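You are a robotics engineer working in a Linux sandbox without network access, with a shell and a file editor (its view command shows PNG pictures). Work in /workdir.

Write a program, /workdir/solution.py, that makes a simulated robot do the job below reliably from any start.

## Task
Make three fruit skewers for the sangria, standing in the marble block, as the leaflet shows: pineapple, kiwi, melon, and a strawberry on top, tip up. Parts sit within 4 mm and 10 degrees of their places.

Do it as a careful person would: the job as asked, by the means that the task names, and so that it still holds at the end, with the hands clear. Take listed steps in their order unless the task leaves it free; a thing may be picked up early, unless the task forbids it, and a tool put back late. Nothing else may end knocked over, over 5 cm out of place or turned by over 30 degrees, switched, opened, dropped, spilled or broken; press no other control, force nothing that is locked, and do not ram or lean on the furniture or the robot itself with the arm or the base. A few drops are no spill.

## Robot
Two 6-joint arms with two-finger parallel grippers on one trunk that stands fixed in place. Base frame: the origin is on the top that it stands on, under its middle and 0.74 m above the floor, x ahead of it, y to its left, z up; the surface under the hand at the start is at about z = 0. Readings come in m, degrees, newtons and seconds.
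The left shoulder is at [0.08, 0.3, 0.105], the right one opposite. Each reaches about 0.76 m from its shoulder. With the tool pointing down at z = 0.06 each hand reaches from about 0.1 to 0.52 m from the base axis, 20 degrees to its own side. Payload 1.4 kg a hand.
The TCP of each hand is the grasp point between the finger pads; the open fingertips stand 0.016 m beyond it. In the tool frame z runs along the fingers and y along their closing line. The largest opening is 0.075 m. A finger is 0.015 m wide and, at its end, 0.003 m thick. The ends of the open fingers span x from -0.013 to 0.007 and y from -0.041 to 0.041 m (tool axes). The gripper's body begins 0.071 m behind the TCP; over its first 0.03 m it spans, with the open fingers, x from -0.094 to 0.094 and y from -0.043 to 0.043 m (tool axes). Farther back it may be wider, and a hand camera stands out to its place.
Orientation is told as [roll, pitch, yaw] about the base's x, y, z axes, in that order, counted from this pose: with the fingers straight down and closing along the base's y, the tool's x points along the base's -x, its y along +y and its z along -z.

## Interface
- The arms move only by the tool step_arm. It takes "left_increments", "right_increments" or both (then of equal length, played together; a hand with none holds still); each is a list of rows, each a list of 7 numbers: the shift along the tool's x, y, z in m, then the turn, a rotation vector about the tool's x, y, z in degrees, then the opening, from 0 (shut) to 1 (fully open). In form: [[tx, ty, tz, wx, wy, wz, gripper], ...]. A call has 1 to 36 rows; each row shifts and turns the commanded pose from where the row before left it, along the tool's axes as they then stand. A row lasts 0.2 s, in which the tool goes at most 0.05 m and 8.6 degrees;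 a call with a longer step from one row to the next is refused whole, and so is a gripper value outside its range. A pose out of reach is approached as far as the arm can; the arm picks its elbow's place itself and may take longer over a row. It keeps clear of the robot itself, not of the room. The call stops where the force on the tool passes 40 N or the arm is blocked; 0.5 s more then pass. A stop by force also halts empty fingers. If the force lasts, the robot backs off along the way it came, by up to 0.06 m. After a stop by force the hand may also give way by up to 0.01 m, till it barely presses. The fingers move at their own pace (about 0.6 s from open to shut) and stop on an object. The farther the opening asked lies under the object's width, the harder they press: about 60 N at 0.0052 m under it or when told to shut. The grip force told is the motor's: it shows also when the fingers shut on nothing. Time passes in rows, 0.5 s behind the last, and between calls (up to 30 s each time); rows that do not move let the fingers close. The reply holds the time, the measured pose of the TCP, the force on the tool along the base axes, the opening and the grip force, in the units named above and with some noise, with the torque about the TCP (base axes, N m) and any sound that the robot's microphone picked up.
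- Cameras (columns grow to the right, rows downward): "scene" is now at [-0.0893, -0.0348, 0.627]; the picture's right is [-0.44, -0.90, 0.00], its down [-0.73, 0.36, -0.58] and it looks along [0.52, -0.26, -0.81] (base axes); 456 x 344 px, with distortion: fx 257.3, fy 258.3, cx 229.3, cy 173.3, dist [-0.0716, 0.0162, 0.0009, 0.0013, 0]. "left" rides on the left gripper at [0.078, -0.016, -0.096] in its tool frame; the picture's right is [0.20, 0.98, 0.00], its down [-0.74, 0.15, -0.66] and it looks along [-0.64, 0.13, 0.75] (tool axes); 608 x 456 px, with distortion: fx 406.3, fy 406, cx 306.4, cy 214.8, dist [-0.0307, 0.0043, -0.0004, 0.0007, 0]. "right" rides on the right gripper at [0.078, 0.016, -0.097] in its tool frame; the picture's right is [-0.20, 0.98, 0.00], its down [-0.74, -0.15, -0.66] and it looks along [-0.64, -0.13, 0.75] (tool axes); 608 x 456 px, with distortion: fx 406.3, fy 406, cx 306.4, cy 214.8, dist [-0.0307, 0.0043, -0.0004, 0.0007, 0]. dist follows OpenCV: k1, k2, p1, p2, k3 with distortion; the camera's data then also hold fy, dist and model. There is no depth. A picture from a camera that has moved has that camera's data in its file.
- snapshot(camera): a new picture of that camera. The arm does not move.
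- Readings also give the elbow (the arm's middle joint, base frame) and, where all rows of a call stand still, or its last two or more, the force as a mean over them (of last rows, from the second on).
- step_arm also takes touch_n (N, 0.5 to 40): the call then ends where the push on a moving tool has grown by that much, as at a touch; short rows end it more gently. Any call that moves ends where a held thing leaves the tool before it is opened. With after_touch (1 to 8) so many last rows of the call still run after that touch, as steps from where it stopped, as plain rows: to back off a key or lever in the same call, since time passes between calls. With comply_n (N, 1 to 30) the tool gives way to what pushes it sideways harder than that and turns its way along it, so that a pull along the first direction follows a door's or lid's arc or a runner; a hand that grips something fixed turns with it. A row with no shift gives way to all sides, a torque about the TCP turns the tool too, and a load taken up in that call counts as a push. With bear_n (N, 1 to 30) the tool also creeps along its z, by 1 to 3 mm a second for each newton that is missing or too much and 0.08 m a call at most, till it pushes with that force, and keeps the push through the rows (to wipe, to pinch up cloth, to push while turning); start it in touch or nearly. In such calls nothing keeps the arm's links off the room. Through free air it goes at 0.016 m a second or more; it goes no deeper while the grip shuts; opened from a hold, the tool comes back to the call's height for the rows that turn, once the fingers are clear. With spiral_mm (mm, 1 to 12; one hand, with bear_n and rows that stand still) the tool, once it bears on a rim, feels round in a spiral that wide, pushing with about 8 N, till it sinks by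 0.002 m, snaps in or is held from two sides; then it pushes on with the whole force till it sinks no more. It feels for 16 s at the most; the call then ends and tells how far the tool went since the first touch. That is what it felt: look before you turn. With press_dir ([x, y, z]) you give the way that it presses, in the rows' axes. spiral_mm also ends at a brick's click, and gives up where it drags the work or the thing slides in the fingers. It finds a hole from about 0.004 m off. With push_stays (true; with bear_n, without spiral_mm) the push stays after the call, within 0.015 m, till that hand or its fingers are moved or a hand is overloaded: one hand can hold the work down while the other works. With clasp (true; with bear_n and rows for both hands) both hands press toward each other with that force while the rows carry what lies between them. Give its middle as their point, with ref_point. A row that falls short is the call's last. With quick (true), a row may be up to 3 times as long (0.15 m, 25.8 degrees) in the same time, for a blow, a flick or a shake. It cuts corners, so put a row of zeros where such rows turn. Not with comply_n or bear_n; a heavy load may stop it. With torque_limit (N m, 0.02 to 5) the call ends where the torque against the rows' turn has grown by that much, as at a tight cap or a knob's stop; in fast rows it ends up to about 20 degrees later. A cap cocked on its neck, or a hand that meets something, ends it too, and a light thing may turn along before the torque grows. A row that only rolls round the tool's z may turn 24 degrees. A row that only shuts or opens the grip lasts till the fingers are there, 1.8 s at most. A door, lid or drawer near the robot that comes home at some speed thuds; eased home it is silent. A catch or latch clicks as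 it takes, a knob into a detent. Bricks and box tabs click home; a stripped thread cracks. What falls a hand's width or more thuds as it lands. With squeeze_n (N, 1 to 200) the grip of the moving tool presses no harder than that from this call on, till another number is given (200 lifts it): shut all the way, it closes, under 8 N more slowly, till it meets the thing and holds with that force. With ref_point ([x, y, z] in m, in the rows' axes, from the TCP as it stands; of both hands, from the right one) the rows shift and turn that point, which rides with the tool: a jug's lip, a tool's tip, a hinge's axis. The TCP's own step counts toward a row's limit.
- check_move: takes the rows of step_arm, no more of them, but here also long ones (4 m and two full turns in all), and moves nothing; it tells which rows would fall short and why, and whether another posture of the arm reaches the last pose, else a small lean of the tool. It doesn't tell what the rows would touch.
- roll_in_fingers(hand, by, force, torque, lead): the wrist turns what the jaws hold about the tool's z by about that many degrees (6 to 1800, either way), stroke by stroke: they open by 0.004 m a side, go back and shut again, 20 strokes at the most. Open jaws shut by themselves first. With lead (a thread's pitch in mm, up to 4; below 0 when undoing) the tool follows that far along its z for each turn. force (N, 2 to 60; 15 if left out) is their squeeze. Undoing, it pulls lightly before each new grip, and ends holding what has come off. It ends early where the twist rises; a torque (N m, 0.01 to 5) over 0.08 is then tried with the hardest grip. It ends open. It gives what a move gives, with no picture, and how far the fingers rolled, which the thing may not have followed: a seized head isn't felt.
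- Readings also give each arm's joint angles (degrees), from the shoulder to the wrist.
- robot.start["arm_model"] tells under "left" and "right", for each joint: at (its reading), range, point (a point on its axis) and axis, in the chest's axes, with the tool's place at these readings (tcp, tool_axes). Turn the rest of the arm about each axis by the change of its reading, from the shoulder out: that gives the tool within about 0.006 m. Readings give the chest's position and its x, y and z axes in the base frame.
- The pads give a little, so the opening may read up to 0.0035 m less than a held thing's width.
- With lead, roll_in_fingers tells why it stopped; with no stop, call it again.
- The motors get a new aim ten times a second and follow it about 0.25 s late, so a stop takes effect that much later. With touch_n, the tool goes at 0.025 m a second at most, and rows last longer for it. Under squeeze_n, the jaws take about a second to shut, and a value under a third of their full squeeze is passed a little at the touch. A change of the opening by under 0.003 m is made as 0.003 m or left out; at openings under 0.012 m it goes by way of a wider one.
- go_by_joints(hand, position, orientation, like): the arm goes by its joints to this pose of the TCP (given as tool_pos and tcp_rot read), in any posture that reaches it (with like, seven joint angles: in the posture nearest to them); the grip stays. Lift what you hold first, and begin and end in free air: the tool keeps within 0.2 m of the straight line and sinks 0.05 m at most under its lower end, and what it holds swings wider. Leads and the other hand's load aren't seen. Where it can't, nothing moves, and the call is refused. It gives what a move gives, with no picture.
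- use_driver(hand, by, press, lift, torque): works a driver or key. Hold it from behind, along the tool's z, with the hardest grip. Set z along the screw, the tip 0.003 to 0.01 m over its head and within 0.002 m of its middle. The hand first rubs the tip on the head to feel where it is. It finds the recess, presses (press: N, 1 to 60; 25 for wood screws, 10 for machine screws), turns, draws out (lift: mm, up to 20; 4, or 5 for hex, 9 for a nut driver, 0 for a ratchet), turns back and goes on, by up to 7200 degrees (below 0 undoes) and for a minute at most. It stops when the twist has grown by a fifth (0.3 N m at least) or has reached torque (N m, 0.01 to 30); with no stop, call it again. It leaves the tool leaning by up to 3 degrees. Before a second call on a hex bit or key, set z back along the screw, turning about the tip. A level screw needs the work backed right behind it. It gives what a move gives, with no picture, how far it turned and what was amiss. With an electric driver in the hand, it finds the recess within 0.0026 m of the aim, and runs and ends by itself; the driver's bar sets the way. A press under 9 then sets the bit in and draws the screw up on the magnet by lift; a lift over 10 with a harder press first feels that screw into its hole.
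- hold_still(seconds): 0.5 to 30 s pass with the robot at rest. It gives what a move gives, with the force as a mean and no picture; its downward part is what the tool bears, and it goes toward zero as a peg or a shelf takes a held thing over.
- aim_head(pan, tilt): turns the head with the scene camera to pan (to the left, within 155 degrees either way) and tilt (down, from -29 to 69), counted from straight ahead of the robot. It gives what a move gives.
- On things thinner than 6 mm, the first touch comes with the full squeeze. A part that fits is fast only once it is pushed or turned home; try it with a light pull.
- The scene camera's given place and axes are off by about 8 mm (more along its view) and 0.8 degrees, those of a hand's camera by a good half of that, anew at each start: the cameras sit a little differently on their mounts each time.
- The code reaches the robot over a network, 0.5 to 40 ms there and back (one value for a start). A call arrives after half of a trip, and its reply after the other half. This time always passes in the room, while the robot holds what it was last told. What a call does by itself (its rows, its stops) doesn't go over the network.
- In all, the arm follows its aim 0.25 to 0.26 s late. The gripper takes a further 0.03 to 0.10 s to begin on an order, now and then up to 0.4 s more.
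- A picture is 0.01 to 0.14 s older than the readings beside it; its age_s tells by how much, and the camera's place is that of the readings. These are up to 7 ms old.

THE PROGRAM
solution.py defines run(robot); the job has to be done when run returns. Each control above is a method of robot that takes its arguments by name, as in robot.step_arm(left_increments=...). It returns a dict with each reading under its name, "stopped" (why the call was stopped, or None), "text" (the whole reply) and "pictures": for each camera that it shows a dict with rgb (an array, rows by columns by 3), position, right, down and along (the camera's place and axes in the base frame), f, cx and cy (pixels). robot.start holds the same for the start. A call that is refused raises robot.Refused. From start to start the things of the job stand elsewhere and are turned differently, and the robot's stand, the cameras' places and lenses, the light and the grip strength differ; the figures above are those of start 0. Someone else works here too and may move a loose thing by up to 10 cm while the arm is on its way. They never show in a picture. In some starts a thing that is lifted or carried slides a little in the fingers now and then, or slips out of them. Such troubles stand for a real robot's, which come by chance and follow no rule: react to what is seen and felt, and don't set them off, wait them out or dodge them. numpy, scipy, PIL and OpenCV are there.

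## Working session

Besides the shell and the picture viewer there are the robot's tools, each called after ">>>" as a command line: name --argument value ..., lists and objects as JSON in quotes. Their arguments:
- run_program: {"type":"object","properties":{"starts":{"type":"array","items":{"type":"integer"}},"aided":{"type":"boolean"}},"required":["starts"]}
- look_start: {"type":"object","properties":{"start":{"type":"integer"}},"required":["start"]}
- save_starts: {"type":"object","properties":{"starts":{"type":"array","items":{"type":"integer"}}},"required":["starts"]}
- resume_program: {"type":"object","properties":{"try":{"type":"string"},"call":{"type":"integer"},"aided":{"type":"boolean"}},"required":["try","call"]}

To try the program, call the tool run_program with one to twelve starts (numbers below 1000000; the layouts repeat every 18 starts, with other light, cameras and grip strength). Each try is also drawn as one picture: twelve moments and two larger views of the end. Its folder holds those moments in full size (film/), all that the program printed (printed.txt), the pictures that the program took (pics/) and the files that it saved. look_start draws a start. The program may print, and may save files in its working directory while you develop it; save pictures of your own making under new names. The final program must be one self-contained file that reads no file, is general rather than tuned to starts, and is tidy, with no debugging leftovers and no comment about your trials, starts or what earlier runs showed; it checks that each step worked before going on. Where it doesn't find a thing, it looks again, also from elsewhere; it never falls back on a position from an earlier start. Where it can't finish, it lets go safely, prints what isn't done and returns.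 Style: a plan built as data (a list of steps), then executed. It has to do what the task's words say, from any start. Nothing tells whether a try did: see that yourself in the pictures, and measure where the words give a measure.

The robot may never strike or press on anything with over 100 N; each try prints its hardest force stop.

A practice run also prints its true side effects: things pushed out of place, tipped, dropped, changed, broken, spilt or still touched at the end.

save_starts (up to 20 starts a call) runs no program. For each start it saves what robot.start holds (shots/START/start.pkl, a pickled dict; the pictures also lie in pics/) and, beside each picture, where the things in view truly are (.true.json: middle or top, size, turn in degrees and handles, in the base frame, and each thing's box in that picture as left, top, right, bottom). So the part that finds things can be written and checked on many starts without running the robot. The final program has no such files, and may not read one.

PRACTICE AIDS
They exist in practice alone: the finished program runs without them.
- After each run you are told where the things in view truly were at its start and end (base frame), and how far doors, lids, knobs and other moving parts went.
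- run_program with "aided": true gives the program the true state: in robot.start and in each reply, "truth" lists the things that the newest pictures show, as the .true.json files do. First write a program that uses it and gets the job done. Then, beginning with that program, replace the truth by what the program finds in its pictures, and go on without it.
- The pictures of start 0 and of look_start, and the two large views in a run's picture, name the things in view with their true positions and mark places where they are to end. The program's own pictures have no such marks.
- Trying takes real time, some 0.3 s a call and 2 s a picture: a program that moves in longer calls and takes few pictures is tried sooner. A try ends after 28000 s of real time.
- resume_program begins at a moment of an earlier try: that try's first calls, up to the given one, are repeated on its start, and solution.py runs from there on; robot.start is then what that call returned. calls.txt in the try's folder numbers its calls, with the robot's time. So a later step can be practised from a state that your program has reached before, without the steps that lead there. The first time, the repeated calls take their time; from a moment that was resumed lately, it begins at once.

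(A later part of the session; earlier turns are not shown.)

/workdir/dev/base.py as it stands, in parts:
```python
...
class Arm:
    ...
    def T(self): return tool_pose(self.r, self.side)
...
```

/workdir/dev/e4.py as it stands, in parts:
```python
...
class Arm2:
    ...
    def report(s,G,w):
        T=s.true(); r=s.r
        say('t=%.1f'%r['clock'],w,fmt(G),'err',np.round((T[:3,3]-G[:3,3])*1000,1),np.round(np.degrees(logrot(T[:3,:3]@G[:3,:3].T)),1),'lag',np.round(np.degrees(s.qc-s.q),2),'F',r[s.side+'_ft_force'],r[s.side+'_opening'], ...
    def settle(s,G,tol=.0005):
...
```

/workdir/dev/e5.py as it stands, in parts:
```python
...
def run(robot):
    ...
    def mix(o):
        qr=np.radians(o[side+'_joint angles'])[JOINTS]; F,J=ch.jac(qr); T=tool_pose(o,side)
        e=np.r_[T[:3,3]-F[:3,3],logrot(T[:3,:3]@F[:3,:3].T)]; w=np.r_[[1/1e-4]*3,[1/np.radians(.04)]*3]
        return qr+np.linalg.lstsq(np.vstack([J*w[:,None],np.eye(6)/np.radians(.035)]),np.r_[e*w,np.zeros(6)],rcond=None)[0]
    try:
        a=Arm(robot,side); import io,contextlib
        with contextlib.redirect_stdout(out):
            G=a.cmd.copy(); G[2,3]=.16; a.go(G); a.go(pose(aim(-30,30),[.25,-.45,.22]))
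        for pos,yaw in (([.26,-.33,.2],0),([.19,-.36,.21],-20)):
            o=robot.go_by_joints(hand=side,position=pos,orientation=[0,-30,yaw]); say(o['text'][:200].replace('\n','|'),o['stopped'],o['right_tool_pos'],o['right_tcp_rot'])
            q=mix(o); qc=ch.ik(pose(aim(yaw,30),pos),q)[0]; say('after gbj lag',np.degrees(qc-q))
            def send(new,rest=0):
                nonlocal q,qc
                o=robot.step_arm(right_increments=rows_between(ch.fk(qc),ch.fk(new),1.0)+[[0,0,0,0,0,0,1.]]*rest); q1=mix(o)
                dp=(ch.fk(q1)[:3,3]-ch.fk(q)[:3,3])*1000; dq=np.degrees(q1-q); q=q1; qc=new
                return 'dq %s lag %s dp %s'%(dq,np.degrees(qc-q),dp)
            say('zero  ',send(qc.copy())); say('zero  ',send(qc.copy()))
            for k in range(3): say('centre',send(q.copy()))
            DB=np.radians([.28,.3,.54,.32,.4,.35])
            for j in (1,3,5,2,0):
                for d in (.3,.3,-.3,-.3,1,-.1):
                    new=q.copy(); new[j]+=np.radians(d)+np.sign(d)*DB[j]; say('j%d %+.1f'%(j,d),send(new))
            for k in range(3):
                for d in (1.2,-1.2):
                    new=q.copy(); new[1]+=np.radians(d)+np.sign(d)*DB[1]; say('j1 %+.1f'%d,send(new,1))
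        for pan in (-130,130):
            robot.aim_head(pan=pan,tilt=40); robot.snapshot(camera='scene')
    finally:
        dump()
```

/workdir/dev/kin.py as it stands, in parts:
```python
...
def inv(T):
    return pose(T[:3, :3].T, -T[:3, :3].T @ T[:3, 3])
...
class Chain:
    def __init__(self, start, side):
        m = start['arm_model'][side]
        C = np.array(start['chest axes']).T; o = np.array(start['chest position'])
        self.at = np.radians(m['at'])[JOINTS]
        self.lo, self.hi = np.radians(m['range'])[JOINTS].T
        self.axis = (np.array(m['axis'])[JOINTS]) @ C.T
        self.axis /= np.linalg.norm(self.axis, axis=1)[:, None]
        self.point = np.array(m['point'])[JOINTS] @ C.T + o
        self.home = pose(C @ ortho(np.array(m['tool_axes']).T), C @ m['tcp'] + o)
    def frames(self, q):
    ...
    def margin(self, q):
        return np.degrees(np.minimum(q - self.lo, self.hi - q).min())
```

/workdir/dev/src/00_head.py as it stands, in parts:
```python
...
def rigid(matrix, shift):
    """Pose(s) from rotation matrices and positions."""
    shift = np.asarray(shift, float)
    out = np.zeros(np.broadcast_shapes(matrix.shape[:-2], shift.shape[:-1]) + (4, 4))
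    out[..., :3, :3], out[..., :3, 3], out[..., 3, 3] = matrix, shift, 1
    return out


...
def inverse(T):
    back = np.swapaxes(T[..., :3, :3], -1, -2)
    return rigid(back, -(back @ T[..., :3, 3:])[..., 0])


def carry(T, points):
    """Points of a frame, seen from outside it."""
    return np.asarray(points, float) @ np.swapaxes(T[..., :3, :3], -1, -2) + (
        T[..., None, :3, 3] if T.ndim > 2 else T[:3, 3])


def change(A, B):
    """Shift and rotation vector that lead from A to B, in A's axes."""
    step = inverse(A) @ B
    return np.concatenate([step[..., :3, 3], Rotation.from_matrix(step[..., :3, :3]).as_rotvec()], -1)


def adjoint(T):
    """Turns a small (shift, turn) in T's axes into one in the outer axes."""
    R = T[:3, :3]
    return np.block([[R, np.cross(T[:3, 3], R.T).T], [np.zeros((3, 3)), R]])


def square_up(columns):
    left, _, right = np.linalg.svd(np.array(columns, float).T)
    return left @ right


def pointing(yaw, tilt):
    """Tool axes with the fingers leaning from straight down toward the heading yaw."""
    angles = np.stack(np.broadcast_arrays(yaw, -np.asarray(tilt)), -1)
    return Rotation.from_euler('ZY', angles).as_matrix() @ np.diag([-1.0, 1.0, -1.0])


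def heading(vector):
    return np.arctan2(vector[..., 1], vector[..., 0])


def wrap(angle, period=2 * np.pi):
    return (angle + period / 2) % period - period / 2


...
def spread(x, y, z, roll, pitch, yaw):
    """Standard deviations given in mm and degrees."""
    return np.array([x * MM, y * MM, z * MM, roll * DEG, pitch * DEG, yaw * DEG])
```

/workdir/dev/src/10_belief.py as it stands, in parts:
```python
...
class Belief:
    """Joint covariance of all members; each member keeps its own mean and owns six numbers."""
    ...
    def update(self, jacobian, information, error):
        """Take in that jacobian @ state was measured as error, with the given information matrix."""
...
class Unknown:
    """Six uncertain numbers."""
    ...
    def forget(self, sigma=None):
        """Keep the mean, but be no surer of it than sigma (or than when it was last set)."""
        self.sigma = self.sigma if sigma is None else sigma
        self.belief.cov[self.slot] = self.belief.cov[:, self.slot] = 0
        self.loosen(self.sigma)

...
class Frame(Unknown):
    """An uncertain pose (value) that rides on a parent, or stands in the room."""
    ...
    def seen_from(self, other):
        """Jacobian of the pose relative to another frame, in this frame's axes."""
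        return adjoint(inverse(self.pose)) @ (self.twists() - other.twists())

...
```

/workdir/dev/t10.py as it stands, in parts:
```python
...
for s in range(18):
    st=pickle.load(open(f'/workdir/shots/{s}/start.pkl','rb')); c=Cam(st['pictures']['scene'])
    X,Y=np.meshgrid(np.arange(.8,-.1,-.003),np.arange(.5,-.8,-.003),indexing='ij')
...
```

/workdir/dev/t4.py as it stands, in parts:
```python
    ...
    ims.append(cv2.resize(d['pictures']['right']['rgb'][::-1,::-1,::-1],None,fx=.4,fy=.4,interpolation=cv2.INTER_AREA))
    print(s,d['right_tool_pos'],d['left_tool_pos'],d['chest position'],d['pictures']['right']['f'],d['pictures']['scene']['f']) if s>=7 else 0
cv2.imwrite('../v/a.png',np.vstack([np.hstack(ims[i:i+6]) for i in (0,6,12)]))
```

View /workdir/v/a.png

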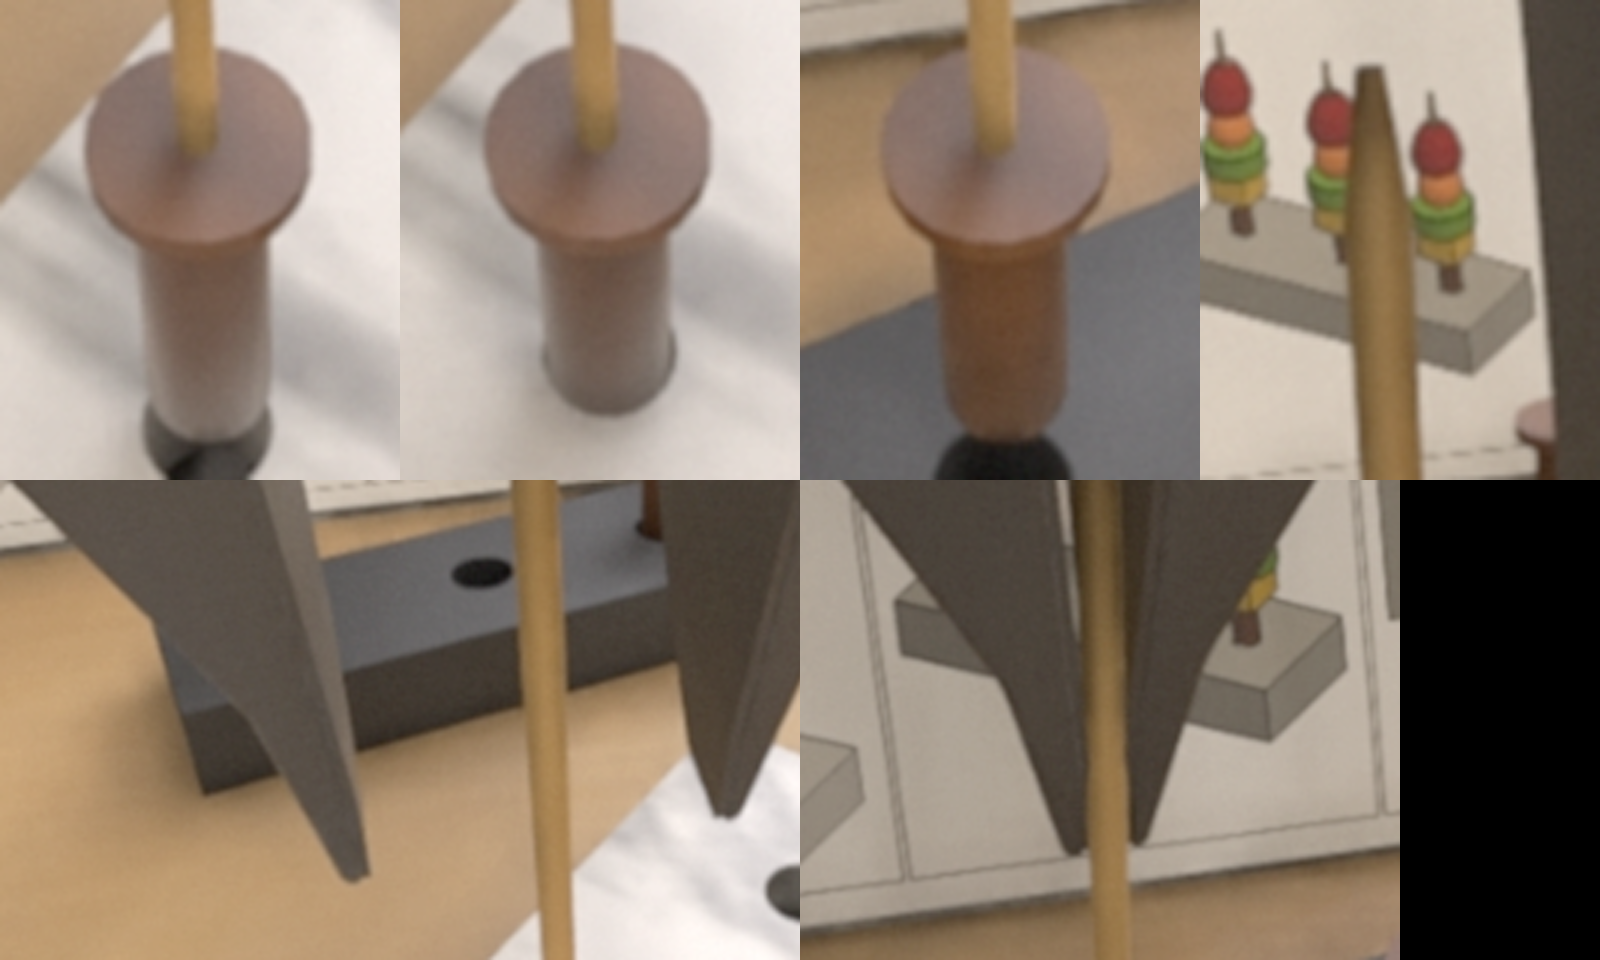

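```bash
cd /workdir/dev/src
cat > 20_shapes.py <<'E'


# ---------------------------------------------------------------- shapes

class Solid:
    """A convex body."""

    def __init__(self, points):
        self.points = np.asarray(points, float)
        self.planes = np.unique(ConvexHull(self.points).equations.round(5), axis=0)
        self.centre = (self.points.min(0) + self.points.max(0)) / 2
        self.radius = norm(self.points - self.centre, axis=1).max()

    def distance(self, points):
        """Lower bound of the points' distance from the body, negative inside."""
        return (points @ self.planes[:, :3].T + self.planes[:, 3]).max(-1)

    def hides(self, eye, points, margin):
        """Which points lie behind or inside the body, grown by margin."""
        near = self.planes[:, :3] @ eye + self.planes[:, 3] - margin
        slope = (points - eye) @ self.planes[:, :3].T
        crossing = -near / np.where(slope == 0, 1e-12, slope)
        enter = np.where(slope < 0, crossing, 0).max(1)
        return enter < np.where(slope >= 0, crossing, 1).min(1).clip(max=1)


def lathe(profile, at=(0, 0), flat=0, sides=48):
    """Points of rings (height, radius in mm) round a vertical axis; flat makes them rounded squares."""
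    angle = (np.arange(sides) + 0.5) * 2 * np.pi / sides
    ring = np.stack([np.cos(angle), np.sin(angle)], 1)
    return np.vstack([np.c_[at + radius * ring + flat * np.sign(ring), np.full(sides, height)]
                      for height, radius in profile]) * MM


def box(xs, ys, zs):
    return np.array(list(product(xs, ys, zs)), float) * MM


# solids hide what lies behind them; drawn are convex point clouds whose outlines show in pictures;
# balls (x, y, z, radius) stand for the shape when routes are planned.
Shape = namedtuple('Shape', 'name solids drawn balls height width round')


def fruit_shape(name, profile, flat=0):
    height, width = profile[-1][0], 2 * (flat + max(radius for _, radius in profile))
    bores = [lathe([(level, BORE / 2)]) for level in (0, height)]
    balls = [[*point, 9 * MM] for point in lathe([(height / 2, width / 2 - 7)], sides=8)]
    balls += [[0, 0, (height - 9) * MM, 10 * MM]]
    return Shape(name, [Solid(lathe(profile, flat=flat, sides=12))], [lathe(profile, flat=flat)] + bores,
                 np.array(balls), height * MM, width * MM, not flat)


def stand_shape(name, length, width, height, holes, bore):
    xs, ys = (-length / 2, length / 2), (-width / 2, width / 2)
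    drawn = [box(xs, ys, [height])] + [lathe([(height, bore / 2)], at=(x, 0)) for x in holes]
    grid = box(np.linspace(10 - length / 2, length / 2 - 10, 11),
               np.linspace(10 - width / 2, width / 2 - 10, round(width / 19)), [height - 14])
    return Shape(name, [Solid(box(xs, ys, (0, height)))], drawn, np.c_[grid, np.full(len(grid), 16 * MM)],
                 height * MM, width * MM, False)


def skewer_shape():
    parts = [[(0, 5.2), (3, 6.6), (46, 6.6)], [(45.5, 11), (48, 11)], [(48, 1.8), (153, 1.8), (160, 0.8)]]
    balls = [[0, 0, z, 2.5] for z in range(53, 159, 7)] + [[0, 0, 44, 11.5], [0, 0, 28, 8], [0, 0, 10, 8]]
    return Shape('skewer', [Solid(lathe(part, sides=12)) for part in parts], [lathe(part) for part in parts],
                 np.array(balls) * MM, 160 * MM, 3.6 * MM, True)


@lru_cache(maxsize=256)
def hand_shape(opening, camera_y):
    """Fingers, palm, wrist and camera in the tool's axes; opening and camera_y in mm."""
    tips, solids = [], []
    for side in (1, -1):
        def piece(*levels):
            return np.vstack([box((back, 7), (side * opening / 2, side * (opening / 2 + thick)), [z])
                              for z, back, thick in levels])
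        tips.append(piece((16, -7, 3), (-9, -25, 9)))
        solids += [tips[-1], piece((-9, -25, 9), (-20, -34, 13), (-40, -54, 20), (-60, -94, 28), (-71, -94, 28))]
    solids += [box((-94, 12), (-50, 50), (-71, -101)), box((-80, -8), (-36, 36), (-101, -150)),
               box((-115, -8), (-36, 36), (-135, -200)), box((-10, 80), (-16, 16), (-104, -122))]
    lens = np.array([78, camera_y, -97]) * MM
    solids.append(carry(pose(lens, (0, -40 * DEG, 0)), box((-17, 17), (-19, 19), (-30, 3))))
    return Shape('hand', [Solid(points) for points in solids], tips, None, 0, 0, False)


BORE = 6.8
HOLES, SLOTS = (-75, 0, 75), (-55, 0, 55)
BLOCK = stand_shape('block', 220, 76, 32, HOLES, 14.3)
HOLDER = stand_shape('holder', 165, 45, 26, SLOTS, 16.5)
SKEWER = skewer_shape()
PINEAPPLE = fruit_shape('pineapple', [(0, 3.5), (1, 4.5), (18, 4.5), (19, 3.5)], flat=10)
KIWI = fruit_shape('kiwi', [(0, 19), (1, 20), (15, 20), (16, 19)])
MELON = fruit_shape('melon', [(0, 9), (5, 13), (11.5, 14.5), (18, 13), (23, 9)])
STRAWBERRY = fruit_shape('strawberry', [(0, 10), (4, 14.5), (10, 16.5), (16, 15.8), (22, 13.2), (28, 9.5), (32, 6.3)])
FRUITS = (PINEAPPLE, KIWI, MELON, STRAWBERRY)
PLATE_FLOOR, SLOT_FLOOR, HOLE_FLOOR, COLLAR = 5 * MM, 6 * MM, 10 * MM, 48 * MM


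class Thing(Frame):
    """A frame with a shape; its origin is the middle of its underside."""

    def __init__(self, belief, shape, value, sigma, parent=None):
        super().__init__(belief, value, sigma, parent)
        self.shape = shape

    def point(self, height):
        return carry(self.pose, height * UP)
E
cat > 30_vision.py <<'E'


# ---------------------------------------------------------------- vision

# Hue, its tolerance (degrees), and the saturations between which a pixel begins to count.
PAINTS = {'pineapple': (-77, 11, 0.50, 0.9), 'kiwi': (-104, 15, 0.12, 0.4),
          'melon': (-48, 12, 0.58, 0.85), 'strawberry': (-8, 20, 0.25, 0.7)}
GREY, TABLE = np.array([0.03, -0.04]), np.array([0.26, -0.42])

Outline = namedtuple('Outline', 'pixels normals flow whole')
Fit = namedtuple('Fit', 'pose information share edges paint')


def lookup(image, pixels):
    """Bilinear samples of an image at an (m, n, 2) array of pixels."""
    return cv2.remap(image, pixels.astype(np.float32), None, cv2.INTER_LINEAR)


def blur(image, sigma):
    return cv2.GaussianBlur(image, (0, 0), sigma)


class Picture:
    """One picture, taken by the camera whose frame is eye."""

    def __init__(self, data, eye):
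        self.eye, self.dist = eye, np.array(data.get('dist', np.zeros(5)), float)
        self.focal = np.array([data['f'], data.get('fy', data['f'])], float)
        self.middle = np.array([data['cx'], data['cy']], float)
        self.rgb = blur(np.asarray(data['rgb'], np.float32), 0.7)
        self.size = np.array(self.rgb.shape[1::-1])
        self.light = self.rgb.mean(2)
        logs = np.log(self.rgb + 8)
        self.chroma = logs[..., ::2] - logs[..., 1:2] - GREY.astype(np.float32)
        self.colour = (2 * self.rgb - self.light[..., None]) / np.float32(np.sqrt(3))
        dx, dy = (cv2.Sobel(self.colour, cv2.CV_32F, *order, scale=1 / 8) for order in ((1, 0), (0, 1)))
        doubled = np.stack([(dx * dx - dy * dy).sum(2), 2 * (dx * dy).sum(2)], -1)
        self.grain = doubled / (norm(doubled, axis=2) + (0.04 * (self.light + 30)) ** 2)[..., None]
        self.maps = {}

    def paint(self, name):
        """How much each pixel (0 to 1) has the colour of the named shape."""
        if name not in self.maps:
            self.maps[name] = np.zeros_like(self.light)
            if name in PAINTS:
                hue, width, pale, full = PAINTS[name]
                off = wrap(heading(self.chroma) - hue * DEG) / (width * DEG)
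                strength = ((norm(self.chroma, axis=2) - pale) / (full - pale)).clip(0, 1)
                self.maps[name] = (np.exp(-off ** 4 / 4) * strength).astype(np.float32)
        return self.maps[name]

    def project(self, points):
        """Pixels of points given in the camera's axes."""
        flat = points[..., :2] / points[..., 2:].clip(1e-3)
        x, y = flat[..., 0], flat[..., 1]
        k1, k2, p1, p2, k3 = self.dist
        rr = (x * x + y * y).clip(max=3)
        radial = 1 + rr * (k1 + rr * (k2 + rr * k3))
        bent = np.stack([x * radial + 2 * p1 * x * y + p2 * (rr + 2 * x * x),
                         y * radial + 2 * p2 * x * y + p1 * (rr + 2 * y * y)], -1)
        return bent * self.focal + self.middle

    def inside(self, pixels, border=4):
        return ((pixels > border) & (pixels < self.size - 1 - border)).all(-1)

    def outline(self, shape, place, blockers, spacing=3.0):
        """The visible outline of a shape at a place, and how its pixels flow when the shape moves."""
        view = inverse(self.eye.pose) @ place
        points, tangents = [np.zeros((0, 3))], [np.zeros((0, 3))]
        for cloud in shape.drawn:
            seen = carry(view, cloud)
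            if seen[:, 2].min() < 0.02:
                continue
            flat = seen[:, :2] / seen[:, 2:] * self.focal
            a = cv2.convexHull(flat.astype(np.float32), returnPoints=False).ravel()
            b = np.roll(a, -1)
            ends = np.r_[0, np.cumsum(norm(flat[b] - flat[a], axis=1))]
            step = np.clip(spacing, ends[-1] / 300, ends[-1] / 12)
            along = np.arange(step / 2, ends[-1], step)
            k = np.searchsorted(ends, along) - 1
            t, a, b = (along - ends[k]) / np.diff(ends)[k], a[k], b[k]
            t = t * seen[a, 2] / (t * seen[a, 2] + (1 - t) * seen[b, 2])
            tangents.append(cloud[b] - cloud[a])
            points.append(cloud[a] + t[:, None] * tangents[-1])
        points, tangents = np.vstack(points), np.vstack(tangents)
        pixels = self.project(carry(view, points))
        shown, eye = self.inside(pixels), inverse(view)[:3, 3]
        for solid in shape.solids:
            shown[shown] = ~solid.hides(eye, points[shown], -0.3 * MM)
        for solid, where in blockers:
            relative = inverse(where) @ place
            shown[shown] = ~solid.hides(carry(relative, eye), carry(relative, points[shown]), 0.7 * MM)
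        whole, points, pixels = len(points), points[shown], pixels[shown]
        nudged = self.project(carry(view, points[:, None] + 1e-5 * np.eye(3)))
        slide = np.swapaxes(nudged - pixels[:, None], 1, 2) / 1e-5
        along = np.einsum('nij,nj->ni', slide, tangents[shown])
        normals = along[:, ::-1] * (1, -1) / norm(along, axis=1, keepdims=True)
        flow = np.concatenate([slide, np.cross(points[:, None], slide)], 2)
        flow[..., 5] *= not shape.round
        return Outline(pixels, normals, flow, whole)

    def blockers(self, shape, place, things):
        """The solids of other things that may stand between the camera and the shape."""
        eye, hull = self.eye.pose[:3, 3], np.vstack([solid.points for solid in shape.solids])
        middle = (hull.min(0) + hull.max(0)) / 2
        ray, reach = carry(place, middle) - eye, norm(hull - middle, axis=1).max() + 0.02
        found = []
        for thing in things:
            where = thing.pose
            for solid in thing.shape.solids:
                offset = carry(where, solid.centre) - eye
                nearest = ray * np.clip(offset @ ray / (ray @ ray), 0, 1)
                if norm(offset - nearest) < solid.radius + reach and solid.distance(carry(inverse(where), eye)) > MM:
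                    found.append((solid, where))
        return found

    def search(self, shape, outline, cov, random):
        """The likeliest change of pose within cov, by annealing a swarm over edge and colour maps."""
        values, vectors = np.linalg.eigh(cov)
        root = vectors * np.sqrt(values.clip(0))
        pixels, normals, flow = (part[::1 + len(outline.pixels) // 110] for part in outline[:3])
        flow = flow @ root
        across = np.einsum('ni,nij->nj', normals, flow)
        stiffness = across.T @ across / len(across)
        reach = np.sqrt(np.trace(stiffness))
        if reach < 0.8:
            return np.zeros(6)
        doubled = np.stack([normals[:, 0] ** 2 - normals[:, 1] ** 2, 2 * normals[:, 0] * normals[:, 1]], 1)
        swarm = random.normal(0, 1.4, (int(np.clip(150 * reach, 300, 3000)), 6))
        for level in [4] * (reach > 14) + [2] * (reach > 5) + [1, 1, 0.5]:
            if (shape.name, level) not in self.maps:
                layers = np.dstack([self.grain, self.paint(shape.name)]).astype(np.float32)
                self.maps[shape.name, level] = blur(layers, level)
            layers = self.maps[shape.name, level]
            at = pixels + (swarm @ flow.reshape(-1, 6).T).reshape(len(swarm), -1, 2)
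            score = (lookup(layers, at)[..., :2] * doubled).sum(2).mean(1)
            if shape.name in PAINTS:
                score += (lookup(layers, at - 3 * normals) - lookup(layers, at + 3 * normals))[..., 2].mean(1)
            best = swarm[np.argsort(0.004 * (swarm ** 2).sum(1) - score)[:40]]
            stride = np.linalg.cholesky(np.linalg.inv(stiffness / level ** 2 + 3 * np.eye(6)))
            swarm = np.vstack([best, np.repeat(best, 20, 0) + random.normal(size=(800, 6)) @ stride.T])
        return root @ best[0]

    def edges(self, outline, reach):
        """Offset of the nearest clear edge along each normal, and whether there is one."""
        steps = np.arange(-reach - 1, reach + 1.01, 0.5)
        at = outline.pixels[:, None] + steps[:, None] * outline.normals[:, None]
        profile = lookup(self.colour, at)
        slope = norm(profile[:, 2:] - profile[:, :-2], axis=2)
        left, peak, right = slope[:, :-2], slope[:, 1:-1], slope[:, 2:]
        floor = 0.018 * (lookup(self.light, at)[:, 2:-2] + 30)
        nx, ny = outline.normals.T[..., None]
        grain = lookup(self.grain, at[:, 2:-2])
        square = grain[..., 0] * (nx * nx - ny * ny) + grain[..., 1] * 2 * nx * ny > 0.5 * norm(grain, axis=2)
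        worth = np.sqrt(peak) * np.exp(-(steps[2:-2] / reach) ** 2)
        worth *= (peak >= left) & (peak >= right) & (peak > floor) & square
        pick = np.arange(len(worth)), worth.argmax(1)
        bend = np.minimum(left - 2 * peak + right, -1e-6)[pick]
        return steps[2:-2][pick[1]] + 0.25 * ((left - right)[pick] / bend).clip(-1, 1), worth[pick] > 0

    def fit(self, shape, guess, cov, things, random):
        """Where the shape is near the guess, with the information that its edges give; None if it is hidden."""
        blockers = self.blockers(shape, guess, things)
        outline = self.outline(shape, guess, blockers)
        if len(outline.pixels) < 14:
            return None
        moved = self.search(shape, outline, cov, random)
        prior = np.diag([0] * 6 + [1 / 0.35 ** 2, 1 / 0.15 ** 2, 1 / 0.15 ** 2])
        prior[:6, :6] = np.linalg.inv(cov + np.diag(spread(0.02, 0.02, 0.02, 0.02, 0.02, 0.02) ** 2))
        state = np.r_[moved, 0, 0, 0]
        for reach in (4, 3, 2.5):
            linear = state[:6].copy()
            place = guess @ pose(linear[:3], linear[3:])
            outline = self.outline(shape, place, blockers)
            if len(outline.pixels) < 14:
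                return None
            offsets, found = self.edges(outline, reach)
            rows = np.c_[np.einsum('ni,nij->nj', outline.normals, outline.flow), np.ones(len(found)), outline.normals]
            offsets = offsets + rows[:, :6] @ linear
            for tolerance in (reach / 2, 1.0, 0.7, 0.6):
                weight = found / (1 + ((offsets - rows @ state) / tolerance) ** 2) / 0.7 ** 2
                data, pull = rows.T * weight @ rows, rows.T * weight @ offsets
                state = np.linalg.solve(data + prior, pull)
        matched = found & (abs(offsets - rows @ state) < 1)
        unbias = data[:6, 6:] @ np.linalg.inv(data[6:, 6:] + prior[6:, 6:])
        information, pull = data[:6, :6] - unbias @ data[6:, :6], pull[:6] - unbias @ pull[6:]
        error = np.linalg.solve(information + 1e-3 * prior[:6, :6], pull + 1e-3 * prior[:6, :6] @ state[:6])
        core = outline.pixels - 3 * outline.normals
        paint = lookup(self.paint(shape.name), core[None]).mean() if shape.name in PAINTS else 1.0
        return Fit(guess @ pose(state[:3], state[3:6]), (information, error), matched.mean(), matched.sum(), paint)
E
cat > 40_arm.py <<'E'


# ---------------------------------------------------------------- arms

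JOINTS = [0, 1, 3, 4, 5, 6]
DEAD_BAND = np.array([0.28, 0.30, 0.54, 0.32, 0.40, 0.35]) * DEG
SLACK = 0.12 * DEG
FULL_OPENING = 75 * MM


def chain(steps, angles):
    """Frames of the six links and the tool, for joint angles (..., 6)."""
    spin = np.zeros(angles.shape + (4, 4)) + np.eye(4)
    spin[..., 0, 0] = spin[..., 1, 1] = np.cos(angles)
    spin[..., 1, 0] = np.sin(angles)
    spin[..., 0, 1] = -spin[..., 1, 0]
    frames = np.zeros(angles.shape[:-1] + (7, 4, 4))
    frames[..., :6, :, :] = steps[:6] @ spin
    frames[..., 6, :, :] = steps[6]
    for i in range(1, 7):
        frames[..., i, :, :] = frames[..., i - 1, :, :] @ frames[..., i, :, :]
    return frames


def joint_jacobian(frames, point=None):
    """Shift of a point (the TCP if none is given) and turn of the tool, per joint angle."""
    point = frames[..., 6:, :3, 3] if point is None else point
    axes = frames[..., :6, :3, 2]
    return np.swapaxes(np.concatenate([np.cross(axes, point - frames[..., :6, :3, 3]), axes], -1), -1, -2)


def gap(T, goal):
    """Shift and turn from pose(s) T to the goal, in the room's axes."""
    turn = Rotation.from_matrix(goal[..., :3, :3] @ np.swapaxes(T[..., :3, :3], -1, -2)).as_rotvec()
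    return np.concatenate([goal[..., :3, 3] - T[..., :3, 3], turn], -1)


class Kinematics:
    """One arm as its readings describe it (nominal), and as the belief corrects it."""

    def __init__(self, belief, start, side):
        self.belief, self.side = belief, side
        model = start['arm_model'][side]
        chest = rigid(square_up(start['chest axes']), start['chest position'])
        self.zero = np.radians(model['at'])[JOINTS]
        self.low, self.high = np.radians(model['range'])[JOINTS].T
        homes = [rigid(Rotation.align_vectors([model['axis'][j]], [UP])[0].as_matrix(), model['point'][j])
                 for j in JOINTS]
        homes = chest @ np.array(homes + [rigid(square_up(model['tool_axes']), model['tcp'])])
        self.steps = inverse(np.vstack([[np.eye(4)], homes[:-1]])) @ homes
        self.shoulder = homes[0, :3, 3]
        self.links = [Frame(belief, self.steps[0], spread(3, 3, 2.2, 0.7, 0.7, 1.5))]
        self.links += [Frame(belief, step, spread(0, 0, 0, 0.15, 0.15, offset))
                       for step, offset in zip(self.steps[1:], (1.2, 1.2, 2.5, 1.5, 2.8))]
        errors = [((0, 0, 0, 0.5, 0.3, 0), (0, 0.05, 0.05, 0.2, 0.3, 0.3)),
                  ((-0.12, -0.02, -0.01, -0.02, -0.05, -0.03), (0.06, 0.04, 0.04, 0.04, 0.05, 0.05)),
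                  ((0,) * 6, (0, 0.02, 0.02, 0.06, 0.1, 0.05)), ((0,) * 6, (0.04,) * 6)]
        self.errors = [Unknown(belief, np.radians(mean), np.radians(sigma)) for mean, sigma in errors]
        self.flex, self.play, self.droop, self.jitter = self.errors
        self.slack, self.q = np.zeros(6), self.angles(start)
        shot = start['pictures'][side]
        camera = rigid(square_up([shot['right'], shot['down'], shot['along']]), shot['position'])
        mount = inverse(self.nominal(self.q)) @ camera
        self.eye = Frame(belief, mount, spread(3, 3, 4, 0.4, 0.4, 0.4), self)

    def nominal(self, q):
        return chain(self.steps, q - self.zero)[..., 6, :, :]

    def angles(self, reply):
        """Joint angles, made finer with the tool's read pose."""
        q = np.radians(reply[self.side + '_joint angles'])[JOINTS]
        turned = Rotation.from_euler('xyz', reply[self.side + '_tcp_rot'], degrees=True).as_matrix()
        read = rigid(turned @ pointing(0, 0), reply[self.side + '_tool_pos'])
        frames, weight = chain(self.steps, q - self.zero), 1 / spread(0.1, 0.1, 0.1, 0.04, 0.04, 0.04)
        rows = np.vstack([joint_jacobian(frames) * weight[:, None], np.eye(6) / (0.035 * DEG)])
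        return q + np.linalg.lstsq(rows, np.r_[gap(frames[6], read) * weight, np.zeros(6)], rcond=None)[0]

    def causes(self, q):
        """What each joint's error grows with: gravity's torque, the last motion, the side it hangs on."""
        frames = chain(self.steps, q - self.zero)
        axes, points = frames[..., :6, :2, 2], frames[..., :6, :2, 3]
        hand = (frames[..., 6, :2, :] @ (-0.04, 0, -0.09, 1))[..., None, :]
        centres = np.concatenate([points[..., :1, :], (points[..., 1:3, :] + points[..., 2:4, :]) / 2,
                                  points[..., 4:, :], hand], -2)
        weights = np.triu(np.tile([0, 1.3, 1.0, 0.45, 0.35, 0.6], (6, 1))) * 9.81
        lever = weights @ centres - weights.sum(1)[:, None] * points
        torque = lever[..., 0] * axes[..., 1] - lever[..., 1] * axes[..., 0]
        return torque, self.slack, np.tanh(torque / 0.05), 1.0

    def frames(self, q):
        """True frames of the links and the tool at the readings q."""
        slip = sum(error.value * cause for error, cause in zip(self.errors, self.causes(q)))
        return chain(np.array([link.value for link in self.links] + [self.steps[6]]), q + slip - self.zero)

    def tool(self, q):
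        return self.frames(q)[..., 6, :, :]

    @property
    def pose(self):
        return self.tool(self.q)

    def twists(self):
        frames, out = self.frames(self.q), np.zeros((6, len(self.belief.cov)))
        for link, before in zip(self.links, [np.eye(4), *frames]):
            out[:, link.slot] = adjoint(before @ link.value)
        turning = joint_jacobian(frames, np.zeros(3))
        for error, cause in zip(self.errors, self.causes(self.q)):
            out[:, error.slot] = turning * cause
        return out

    def solve(self, goals, seed=None):
        """Readings that put the tool at the goals, and how far (rad) they stay inside the joints' ranges."""
        if seed is None:
            seed = np.zeros(goals.shape[:-2] + (6,)) + np.radians([0, 20, 85, 50, 90, 0])
            seed[..., 0] = heading(goals[..., :3, 3] - 0.15 * goals[..., :3, 2] - self.shoulder)
        q, weight = seed + np.zeros(goals.shape[:-2] + (6,)), np.array([1, 1, 1, 0.2, 0.2, 0.2])
        for _ in range(24):
            frames = self.frames(q)
            error = gap(frames[..., 6, :, :], goals) * weight
            if abs(error).max() < 1e-5:
                break
            rows = np.swapaxes(joint_jacobian(frames), -1, -2) * weight
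            step = np.linalg.solve(rows @ np.swapaxes(rows, -1, -2) + 1e-5 * np.eye(6), rows @ error[..., None])[..., 0]
            q = np.clip(q + step / (abs(step).max(-1, keepdims=True) / 0.5).clip(1), self.low, self.high)
        return q, np.where(norm(error, axis=-1) < 2e-4, np.minimum(q - self.low, self.high - q).min(-1), -1)

    def passed(self, q):
        """Note that the joints went to q; their slack follows."""
        self.slack, self.q = np.clip(self.slack + (q - self.q) / SLACK, -1, 1), q
        self.jitter.value = np.zeros(6)
        self.jitter.forget()
E
cat > ../lib.py <<'E'
import glob,pickle,time,sys
for _f in sorted(glob.glob('/workdir/dev/src/*.py')): exec(compile(open(_f).read(),_f,'exec'))
np.set_printoptions(linewidth=200,suppress=True,precision=2)
NAMES={'marble skewer block':BLOCK,'skewer':SKEWER,'pineapple chunk':PINEAPPLE,'kiwi round':KIWI,'melon ball':MELON,'hulled strawberry':STRAWBERRY,'drying rack':HOLDER}
def load(run): return pickle.load(open(glob.glob('/workdir/runs/%s*'%run)[0]+'/log.pkl','rb'))
def tpose(t): return pose(np.array(t['centre'])-[0,0,t['size'][2]/2],(0,0,t['yaw']*DEG))
def overlay(pic,items,scale=2,gamma=.8):
    im=cv2.resize((255*(pic.rgb.clip(0,255)/255)**gamma).astype(np.uint8)[...,::-1],None,fx=scale,fy=scale,interpolation=cv2.INTER_CUBIC)
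    for px,col in items:
        for p in px: cv2.circle(im,tuple(int(round(v)) for v in ((p+.5)*scale-.5)*16),int(10*scale/2),col,-1,cv2.LINE_AA,4)
    return im
def tile(ims,cols,out='/workdir/v/a.png'):
    h=max(i.shape[0] for i in ims); w=max(i.shape[1] for i in ims)
    ims=[np.pad(i,((0,h-i.shape[0]),(0,w-i.shape[1]),(0,0))) for i in ims]
    while len(ims)%cols: ims.append(ims[0]*0)
    cv2.imwrite(out,np.vstack([np.hstack(ims[i:i+cols]) for i in range(0,len(ims),cols)]))
E
cat > ../u1.py <<'E'
exec(open('/workdir/dev/lib.py').read())
run,side=sys.argv[1],sys.argv[2]
L=load(run); bel=Belief(); arm=Kinematics(bel,L[0][2],side); rng=np.random.default_rng(0)
hand=Thing(bel,None,np.eye(4),spread(.3,.3,.3,.2,.2,.2),arm)
b=[t for t in L[-1][2]['truth']+L[-3][2]['truth'] if 'block' in t['name']][0]
block=Thing(bel,BLOCK,tpose(b)@pose((.006,-.005,0),(0,0,.03)),spread(8,8,.1,.05,.05,2))
ims=[];n=0
for i,(c,k,o) in enumerate(L):
    if side+'_joint angles' in o: arm.passed(arm.angles(o)); hand.shape=hand_shape(round(o[side+'_opening']/MM,1),round(arm.eye.value[1,3]/MM))
    if c=='snapshot' and side in o['pictures'] and n<30:
        n+=1
        if n==1: continue
        t0=time.time(); pic=Picture(o['pictures'][side],arm.eye); it=[]; s=''
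        for th in (hand,block):
            J=th.seen_from(arm.eye); cov=J@bel.cov@J.T; oth=[x for x in (hand,block) if x is not th]
            it.append((pic.outline(th.shape,th.pose,pic.blockers(th.shape,th.pose,oth)).pixels,(0,0,255)))
            f=pic.fit(th.shape,th.pose,cov*2,oth,rng)
            if f is None: continue
            A,e=f.information; m=e@np.linalg.solve(np.eye(6)+A@cov,A@e)
            s+=' %s share %.2f n %d chi %.1f d %s'%(th.shape.name,f.share,f.edges,m,change(th.pose,f.pose)/spread(1,1,1,1,1,1))
            if f.share>.5: bel.update(J,A,e)
            it.append((pic.outline(th.shape,th.pose,pic.blockers(th.shape,th.pose,oth)).pixels,(0,255,0)))
        print(i,'%.2fs'%(time.time()-t0),s)
        if n<6: ims.append(overlay(pic,it)[::-1,::-1])
print([change(s,l.value)/spread(1,1,1,1,1,1) for s,l in zip(arm.steps,arm.links)]); print(change(tpose(b),block.pose)/spread(1,1,1,1,1,1))
tile(ims,2)
E
cd /workdir; python3 dev/u1.py 005_start8 right
```

```text
Traceback (most recent call last):
  File "/workdir/dev/u1.py", line 17, in <module>
    f=pic.fit(th.shape,th.pose,cov*2,oth,rng)
  File "/workdir/dev/src/30_vision.py", line 167, in fit
    moved = self.search(shape, outline, cov, random)
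  File "/workdir/dev/src/30_vision.py", line 130, in search
    for level in [4] * (reach > 14) + [2] * (reach > 5) + [1, 1, 0.5]:
                 ~~~~^~~~~~~~~~~~~~
TypeError: can't multiply sequence by non-int of type 'numpy.bool'
```

View /workdir/v/a.png

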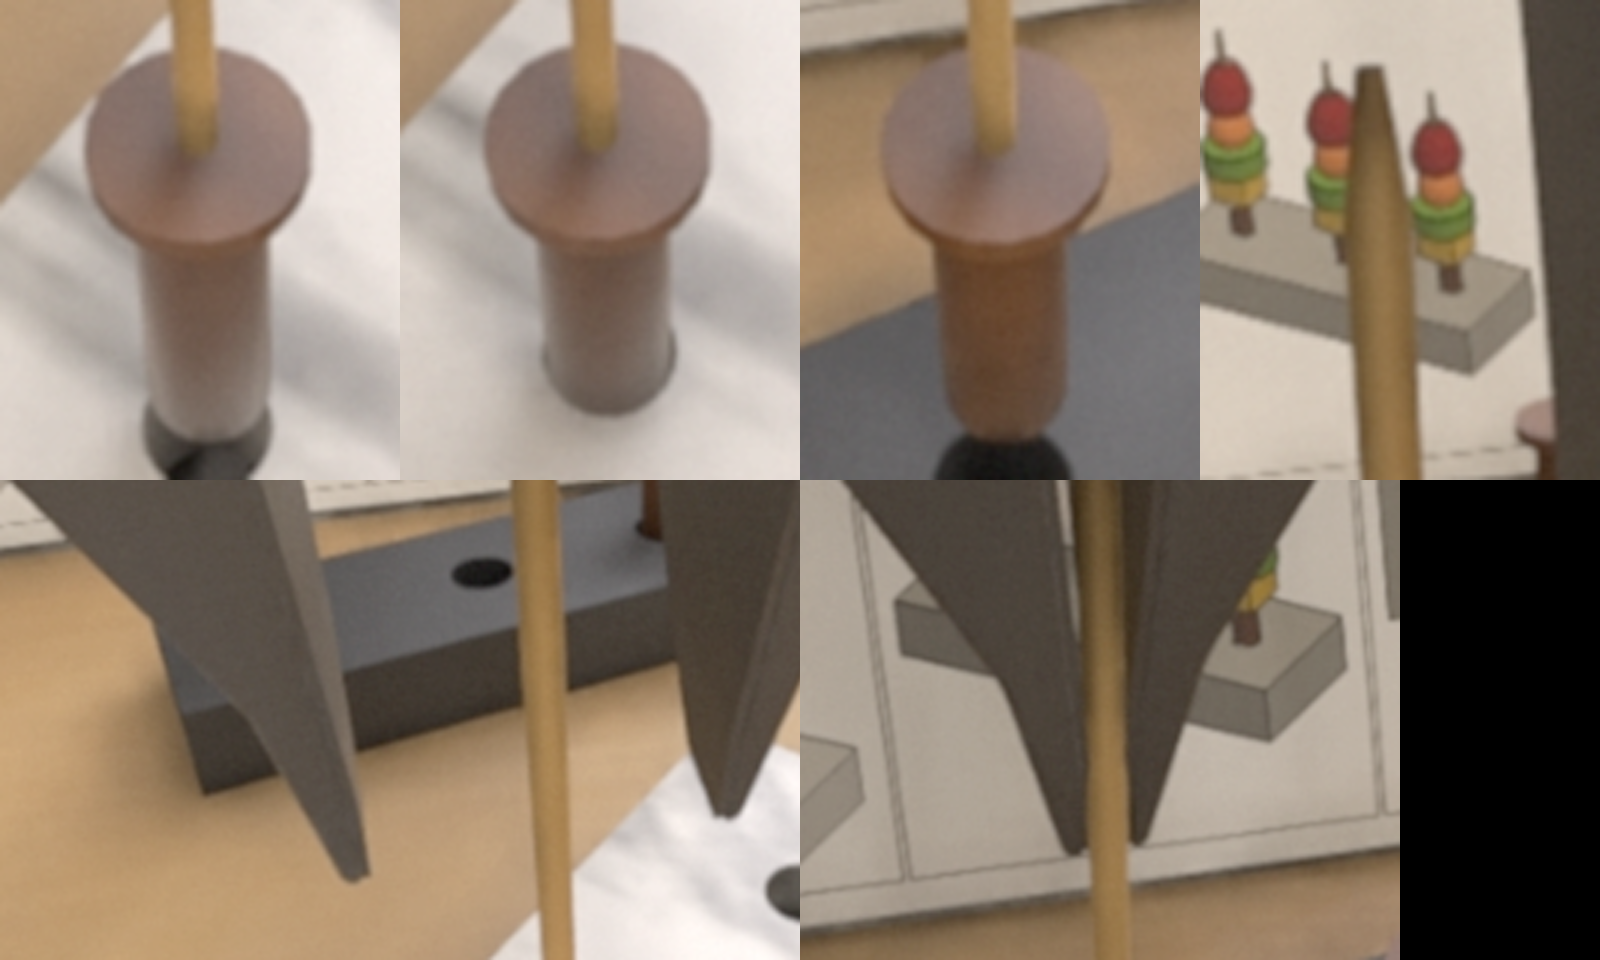

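```bash
cd /workdir; sed -i 's/reach = np.sqrt(np.trace(stiffness))/reach = float(np.sqrt(np.trace(stiffness)))/' dev/src/30_vision.py; python3 dev/u1.py 005_start8 right
```

```text
6 0.78s  block share 1.00 n 304 chi 5.1 d [-13.89   4.55   2.31   1.99  -0.07  -6.46]
8 1.33s  block share 1.00 n 264 chi 2.9 d [ 2.21 -2.76 -0.58 -0.23 -0.23 -0.17]
10 0.14s  block share 1.00 n 247 chi 2.9 d [-2.63  0.36 -1.15  0.37  0.62 -0.06]
12 0.46s  block share 0.99 n 326 chi 3.6 d [2.57 1.06 0.47 0.3  0.   0.03]
14 0.21s  block share 1.00 n 331 chi 1.4 d [-0.03 -0.14 -0.49 -0.01  0.03 -0.05]
16 0.29s  block share 1.00 n 296 chi 1.3 d [-0.61 -0.04 -0.48 -0.02  0.13 -0.04]
18 0.17s  block share 1.00 n 348 chi 2.1 d [-0.5  -0.8  -0.21 -0.19  0.07  0.03]
20 0.38s  hand share 0.73 n 101 chi 33.2 d [-1.45  0.1  -2.27  0.08  0.39 -0.61] block share 1.00 n 318 chi 1.4 d [ 0.28  0.3   0.23  0.08 -0.03  0.04]
22 0.15s  hand share 0.68 n 94 chi 11.6 d [-0.09  0.16  0.85  0.07  0.17  0.4 ] block share 0.99 n 343 chi 5.5 d [ 0.53 -0.75  0.02 -0.08 -0.13  0.05]
24 0.14s  hand share 0.69 n 95 chi 6.1 d [-0.03  0.09  0.2   0.11  0.17  0.18] block share 1.00 n 295 chi 2.8 d [0.03 0.37 0.08 0.02 0.   0.08]
26 0.14s  hand share 0.73 n 101 chi 7.2 d [-0.01  0.09  0.13  0.18  0.12  0.18] block share 1.00 n 293 chi 5.7 d [ 0.41  0.24 -0.22  0.12 -0.05 -0.05]
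28 0.15s  hand share 0.68 n 94 chi 4.3 d [-0.    0.05  0.02  0.09  0.13  0.1 ] block share 0.99 n 354 chi 2.8 d [-0.07 -0.24 -0.12 -0.05  0.02  0.07]
30 0.14s  hand share 0.71 n 98 chi 4.3 d [-0.01  0.06  0.06  0.12  0.07  0.12] block share 1.00 n 297 chi 1.9 d [-0.25 -0.24  0.03 -0.01  0.01 -0.04]
32 0.14s  hand share 0.75 n 103 chi 5.4 d [-0.02  0.06  0.05  0.08  0.13  0.1 ] block share 1.00 n 350 chi 0.4 d [ 0.28  0.01  0.01 -0.01 -0.04  0.01]
34 0.15s  hand share 0.73 n 102 chi 3.8 d [-0.01  0.04  0.    0.08  0.1   0.07] block share 1.00 n 344 chi 7.7 d [-0.56  0.3   0.03  0.01  0.11 -0.06]
36 0.15s  hand share 0.69 n 96 chi 4.1 d [-0.02  0.03  0.03  0.06  0.1   0.08] block share 1.00 n 323 chi 3.4 d [-0.29  0.34 -0.    0.05  0.03 -0.  ]
38 0.15s  block share 0.97 n 340 chi 9.2 d [-0.52 -0.05  0.34  0.    0.03  0.06]
40 0.14s  block share 1.00 n 319 chi 3.2 d [ 0.08 -0.25 -0.13  0.02  0.    0.03]
42 0.15s  hand share 0.67 n 93 chi 3.3 d [-0.01  0.01  0.01  0.04  0.07  0.06] block share 0.99 n 264 chi 0.8 d [-0.12 -0.04  0.07 -0.    0.01  0.01]
44 0.14s  block share 1.00 n 321 chi 1.4 d [ 0.21  0.14  0.18  0.03 -0.03 -0.05]
46 0.15s  hand share 0.71 n 99 chi 2.3 d [-0.    0.02 -0.03  0.04  0.06  0.03] block share 1.00 n 272 chi 6.5 d [-0.6  -0.67 -0.18 -0.13  0.09  0.06]
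48 0.15s  hand share 0.67 n 93 chi 2.1 d [ 0.01  0.   -0.03  0.01 -0.04  0.01] block share 1.00 n 315 chi 3.5 d [-0.72 -0.15 -0.19 -0.04  0.11  0.06]
51 0.16s  hand share 0.73 n 101 chi 4.8 d [-0.01  0.04  0.01  0.08  0.06  0.07] block share 0.99 n 367 chi 2.1 d [ 0.11  0.05  0.23  0.02 -0.02 -0.07]
54 0.14s  block share 0.99 n 293 chi 2.3 d [-0.48  0.3  -0.03  0.07  0.06  0.04]
56 0.10s  block share 1.00 n 317 chi 1.9 d [-0.09 -0.25 -0.03 -0.02  0.04 -0.06]
59 0.08s  block share 1.00 n 300 chi 3.0 d [ 0.2  -0.21  0.14 -0.05 -0.03 -0.  ]
61 0.14s  block share 1.00 n 325 chi 1.5 d [-0.06 -0.25 -0.21 -0.03  0.05 -0.04]
63 0.15s  hand share 0.63 n 87 chi 5.9 d [ 0.03 -0.02 -0.06 -0.04  0.03 -0.03] block share 1.00 n 369 chi 1.0 d [ 0.09 -0.16 -0.06 -0.05  0.01 -0.  ]
65 0.15s  hand share 0.60 n 84 chi 7.5 d [ 0.03 -0.01 -0.01 -0.01 -0.01  0.01] block share 0.99 n 339 chi 3.8 d [ 0.03 -0.1  -0.21 -0.04  0.03  0.07]
[array([ 0.99, -1.87,  0.2 ,  0.07, -0.74, -0.87]), array([ 0.  ,  0.  ,  0.  , -0.02,  0.06, -0.04]), array([ 0.  ,  0.  ,  0.  , -0.07, -0.06,  0.67]), array([ 0.  ,  0.  ,  0.  , -0.04,  0.04,  0.85]), array([ 0.  ,  0.  ,  0.  ,  0.08, -0.06,  0.65]), array([ 0.  ,  0.  ,  0.  , -0.01, -0.01, -4.25])]
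[  1.28 -11.44  -0.    -0.    -0.    -1.03]
```

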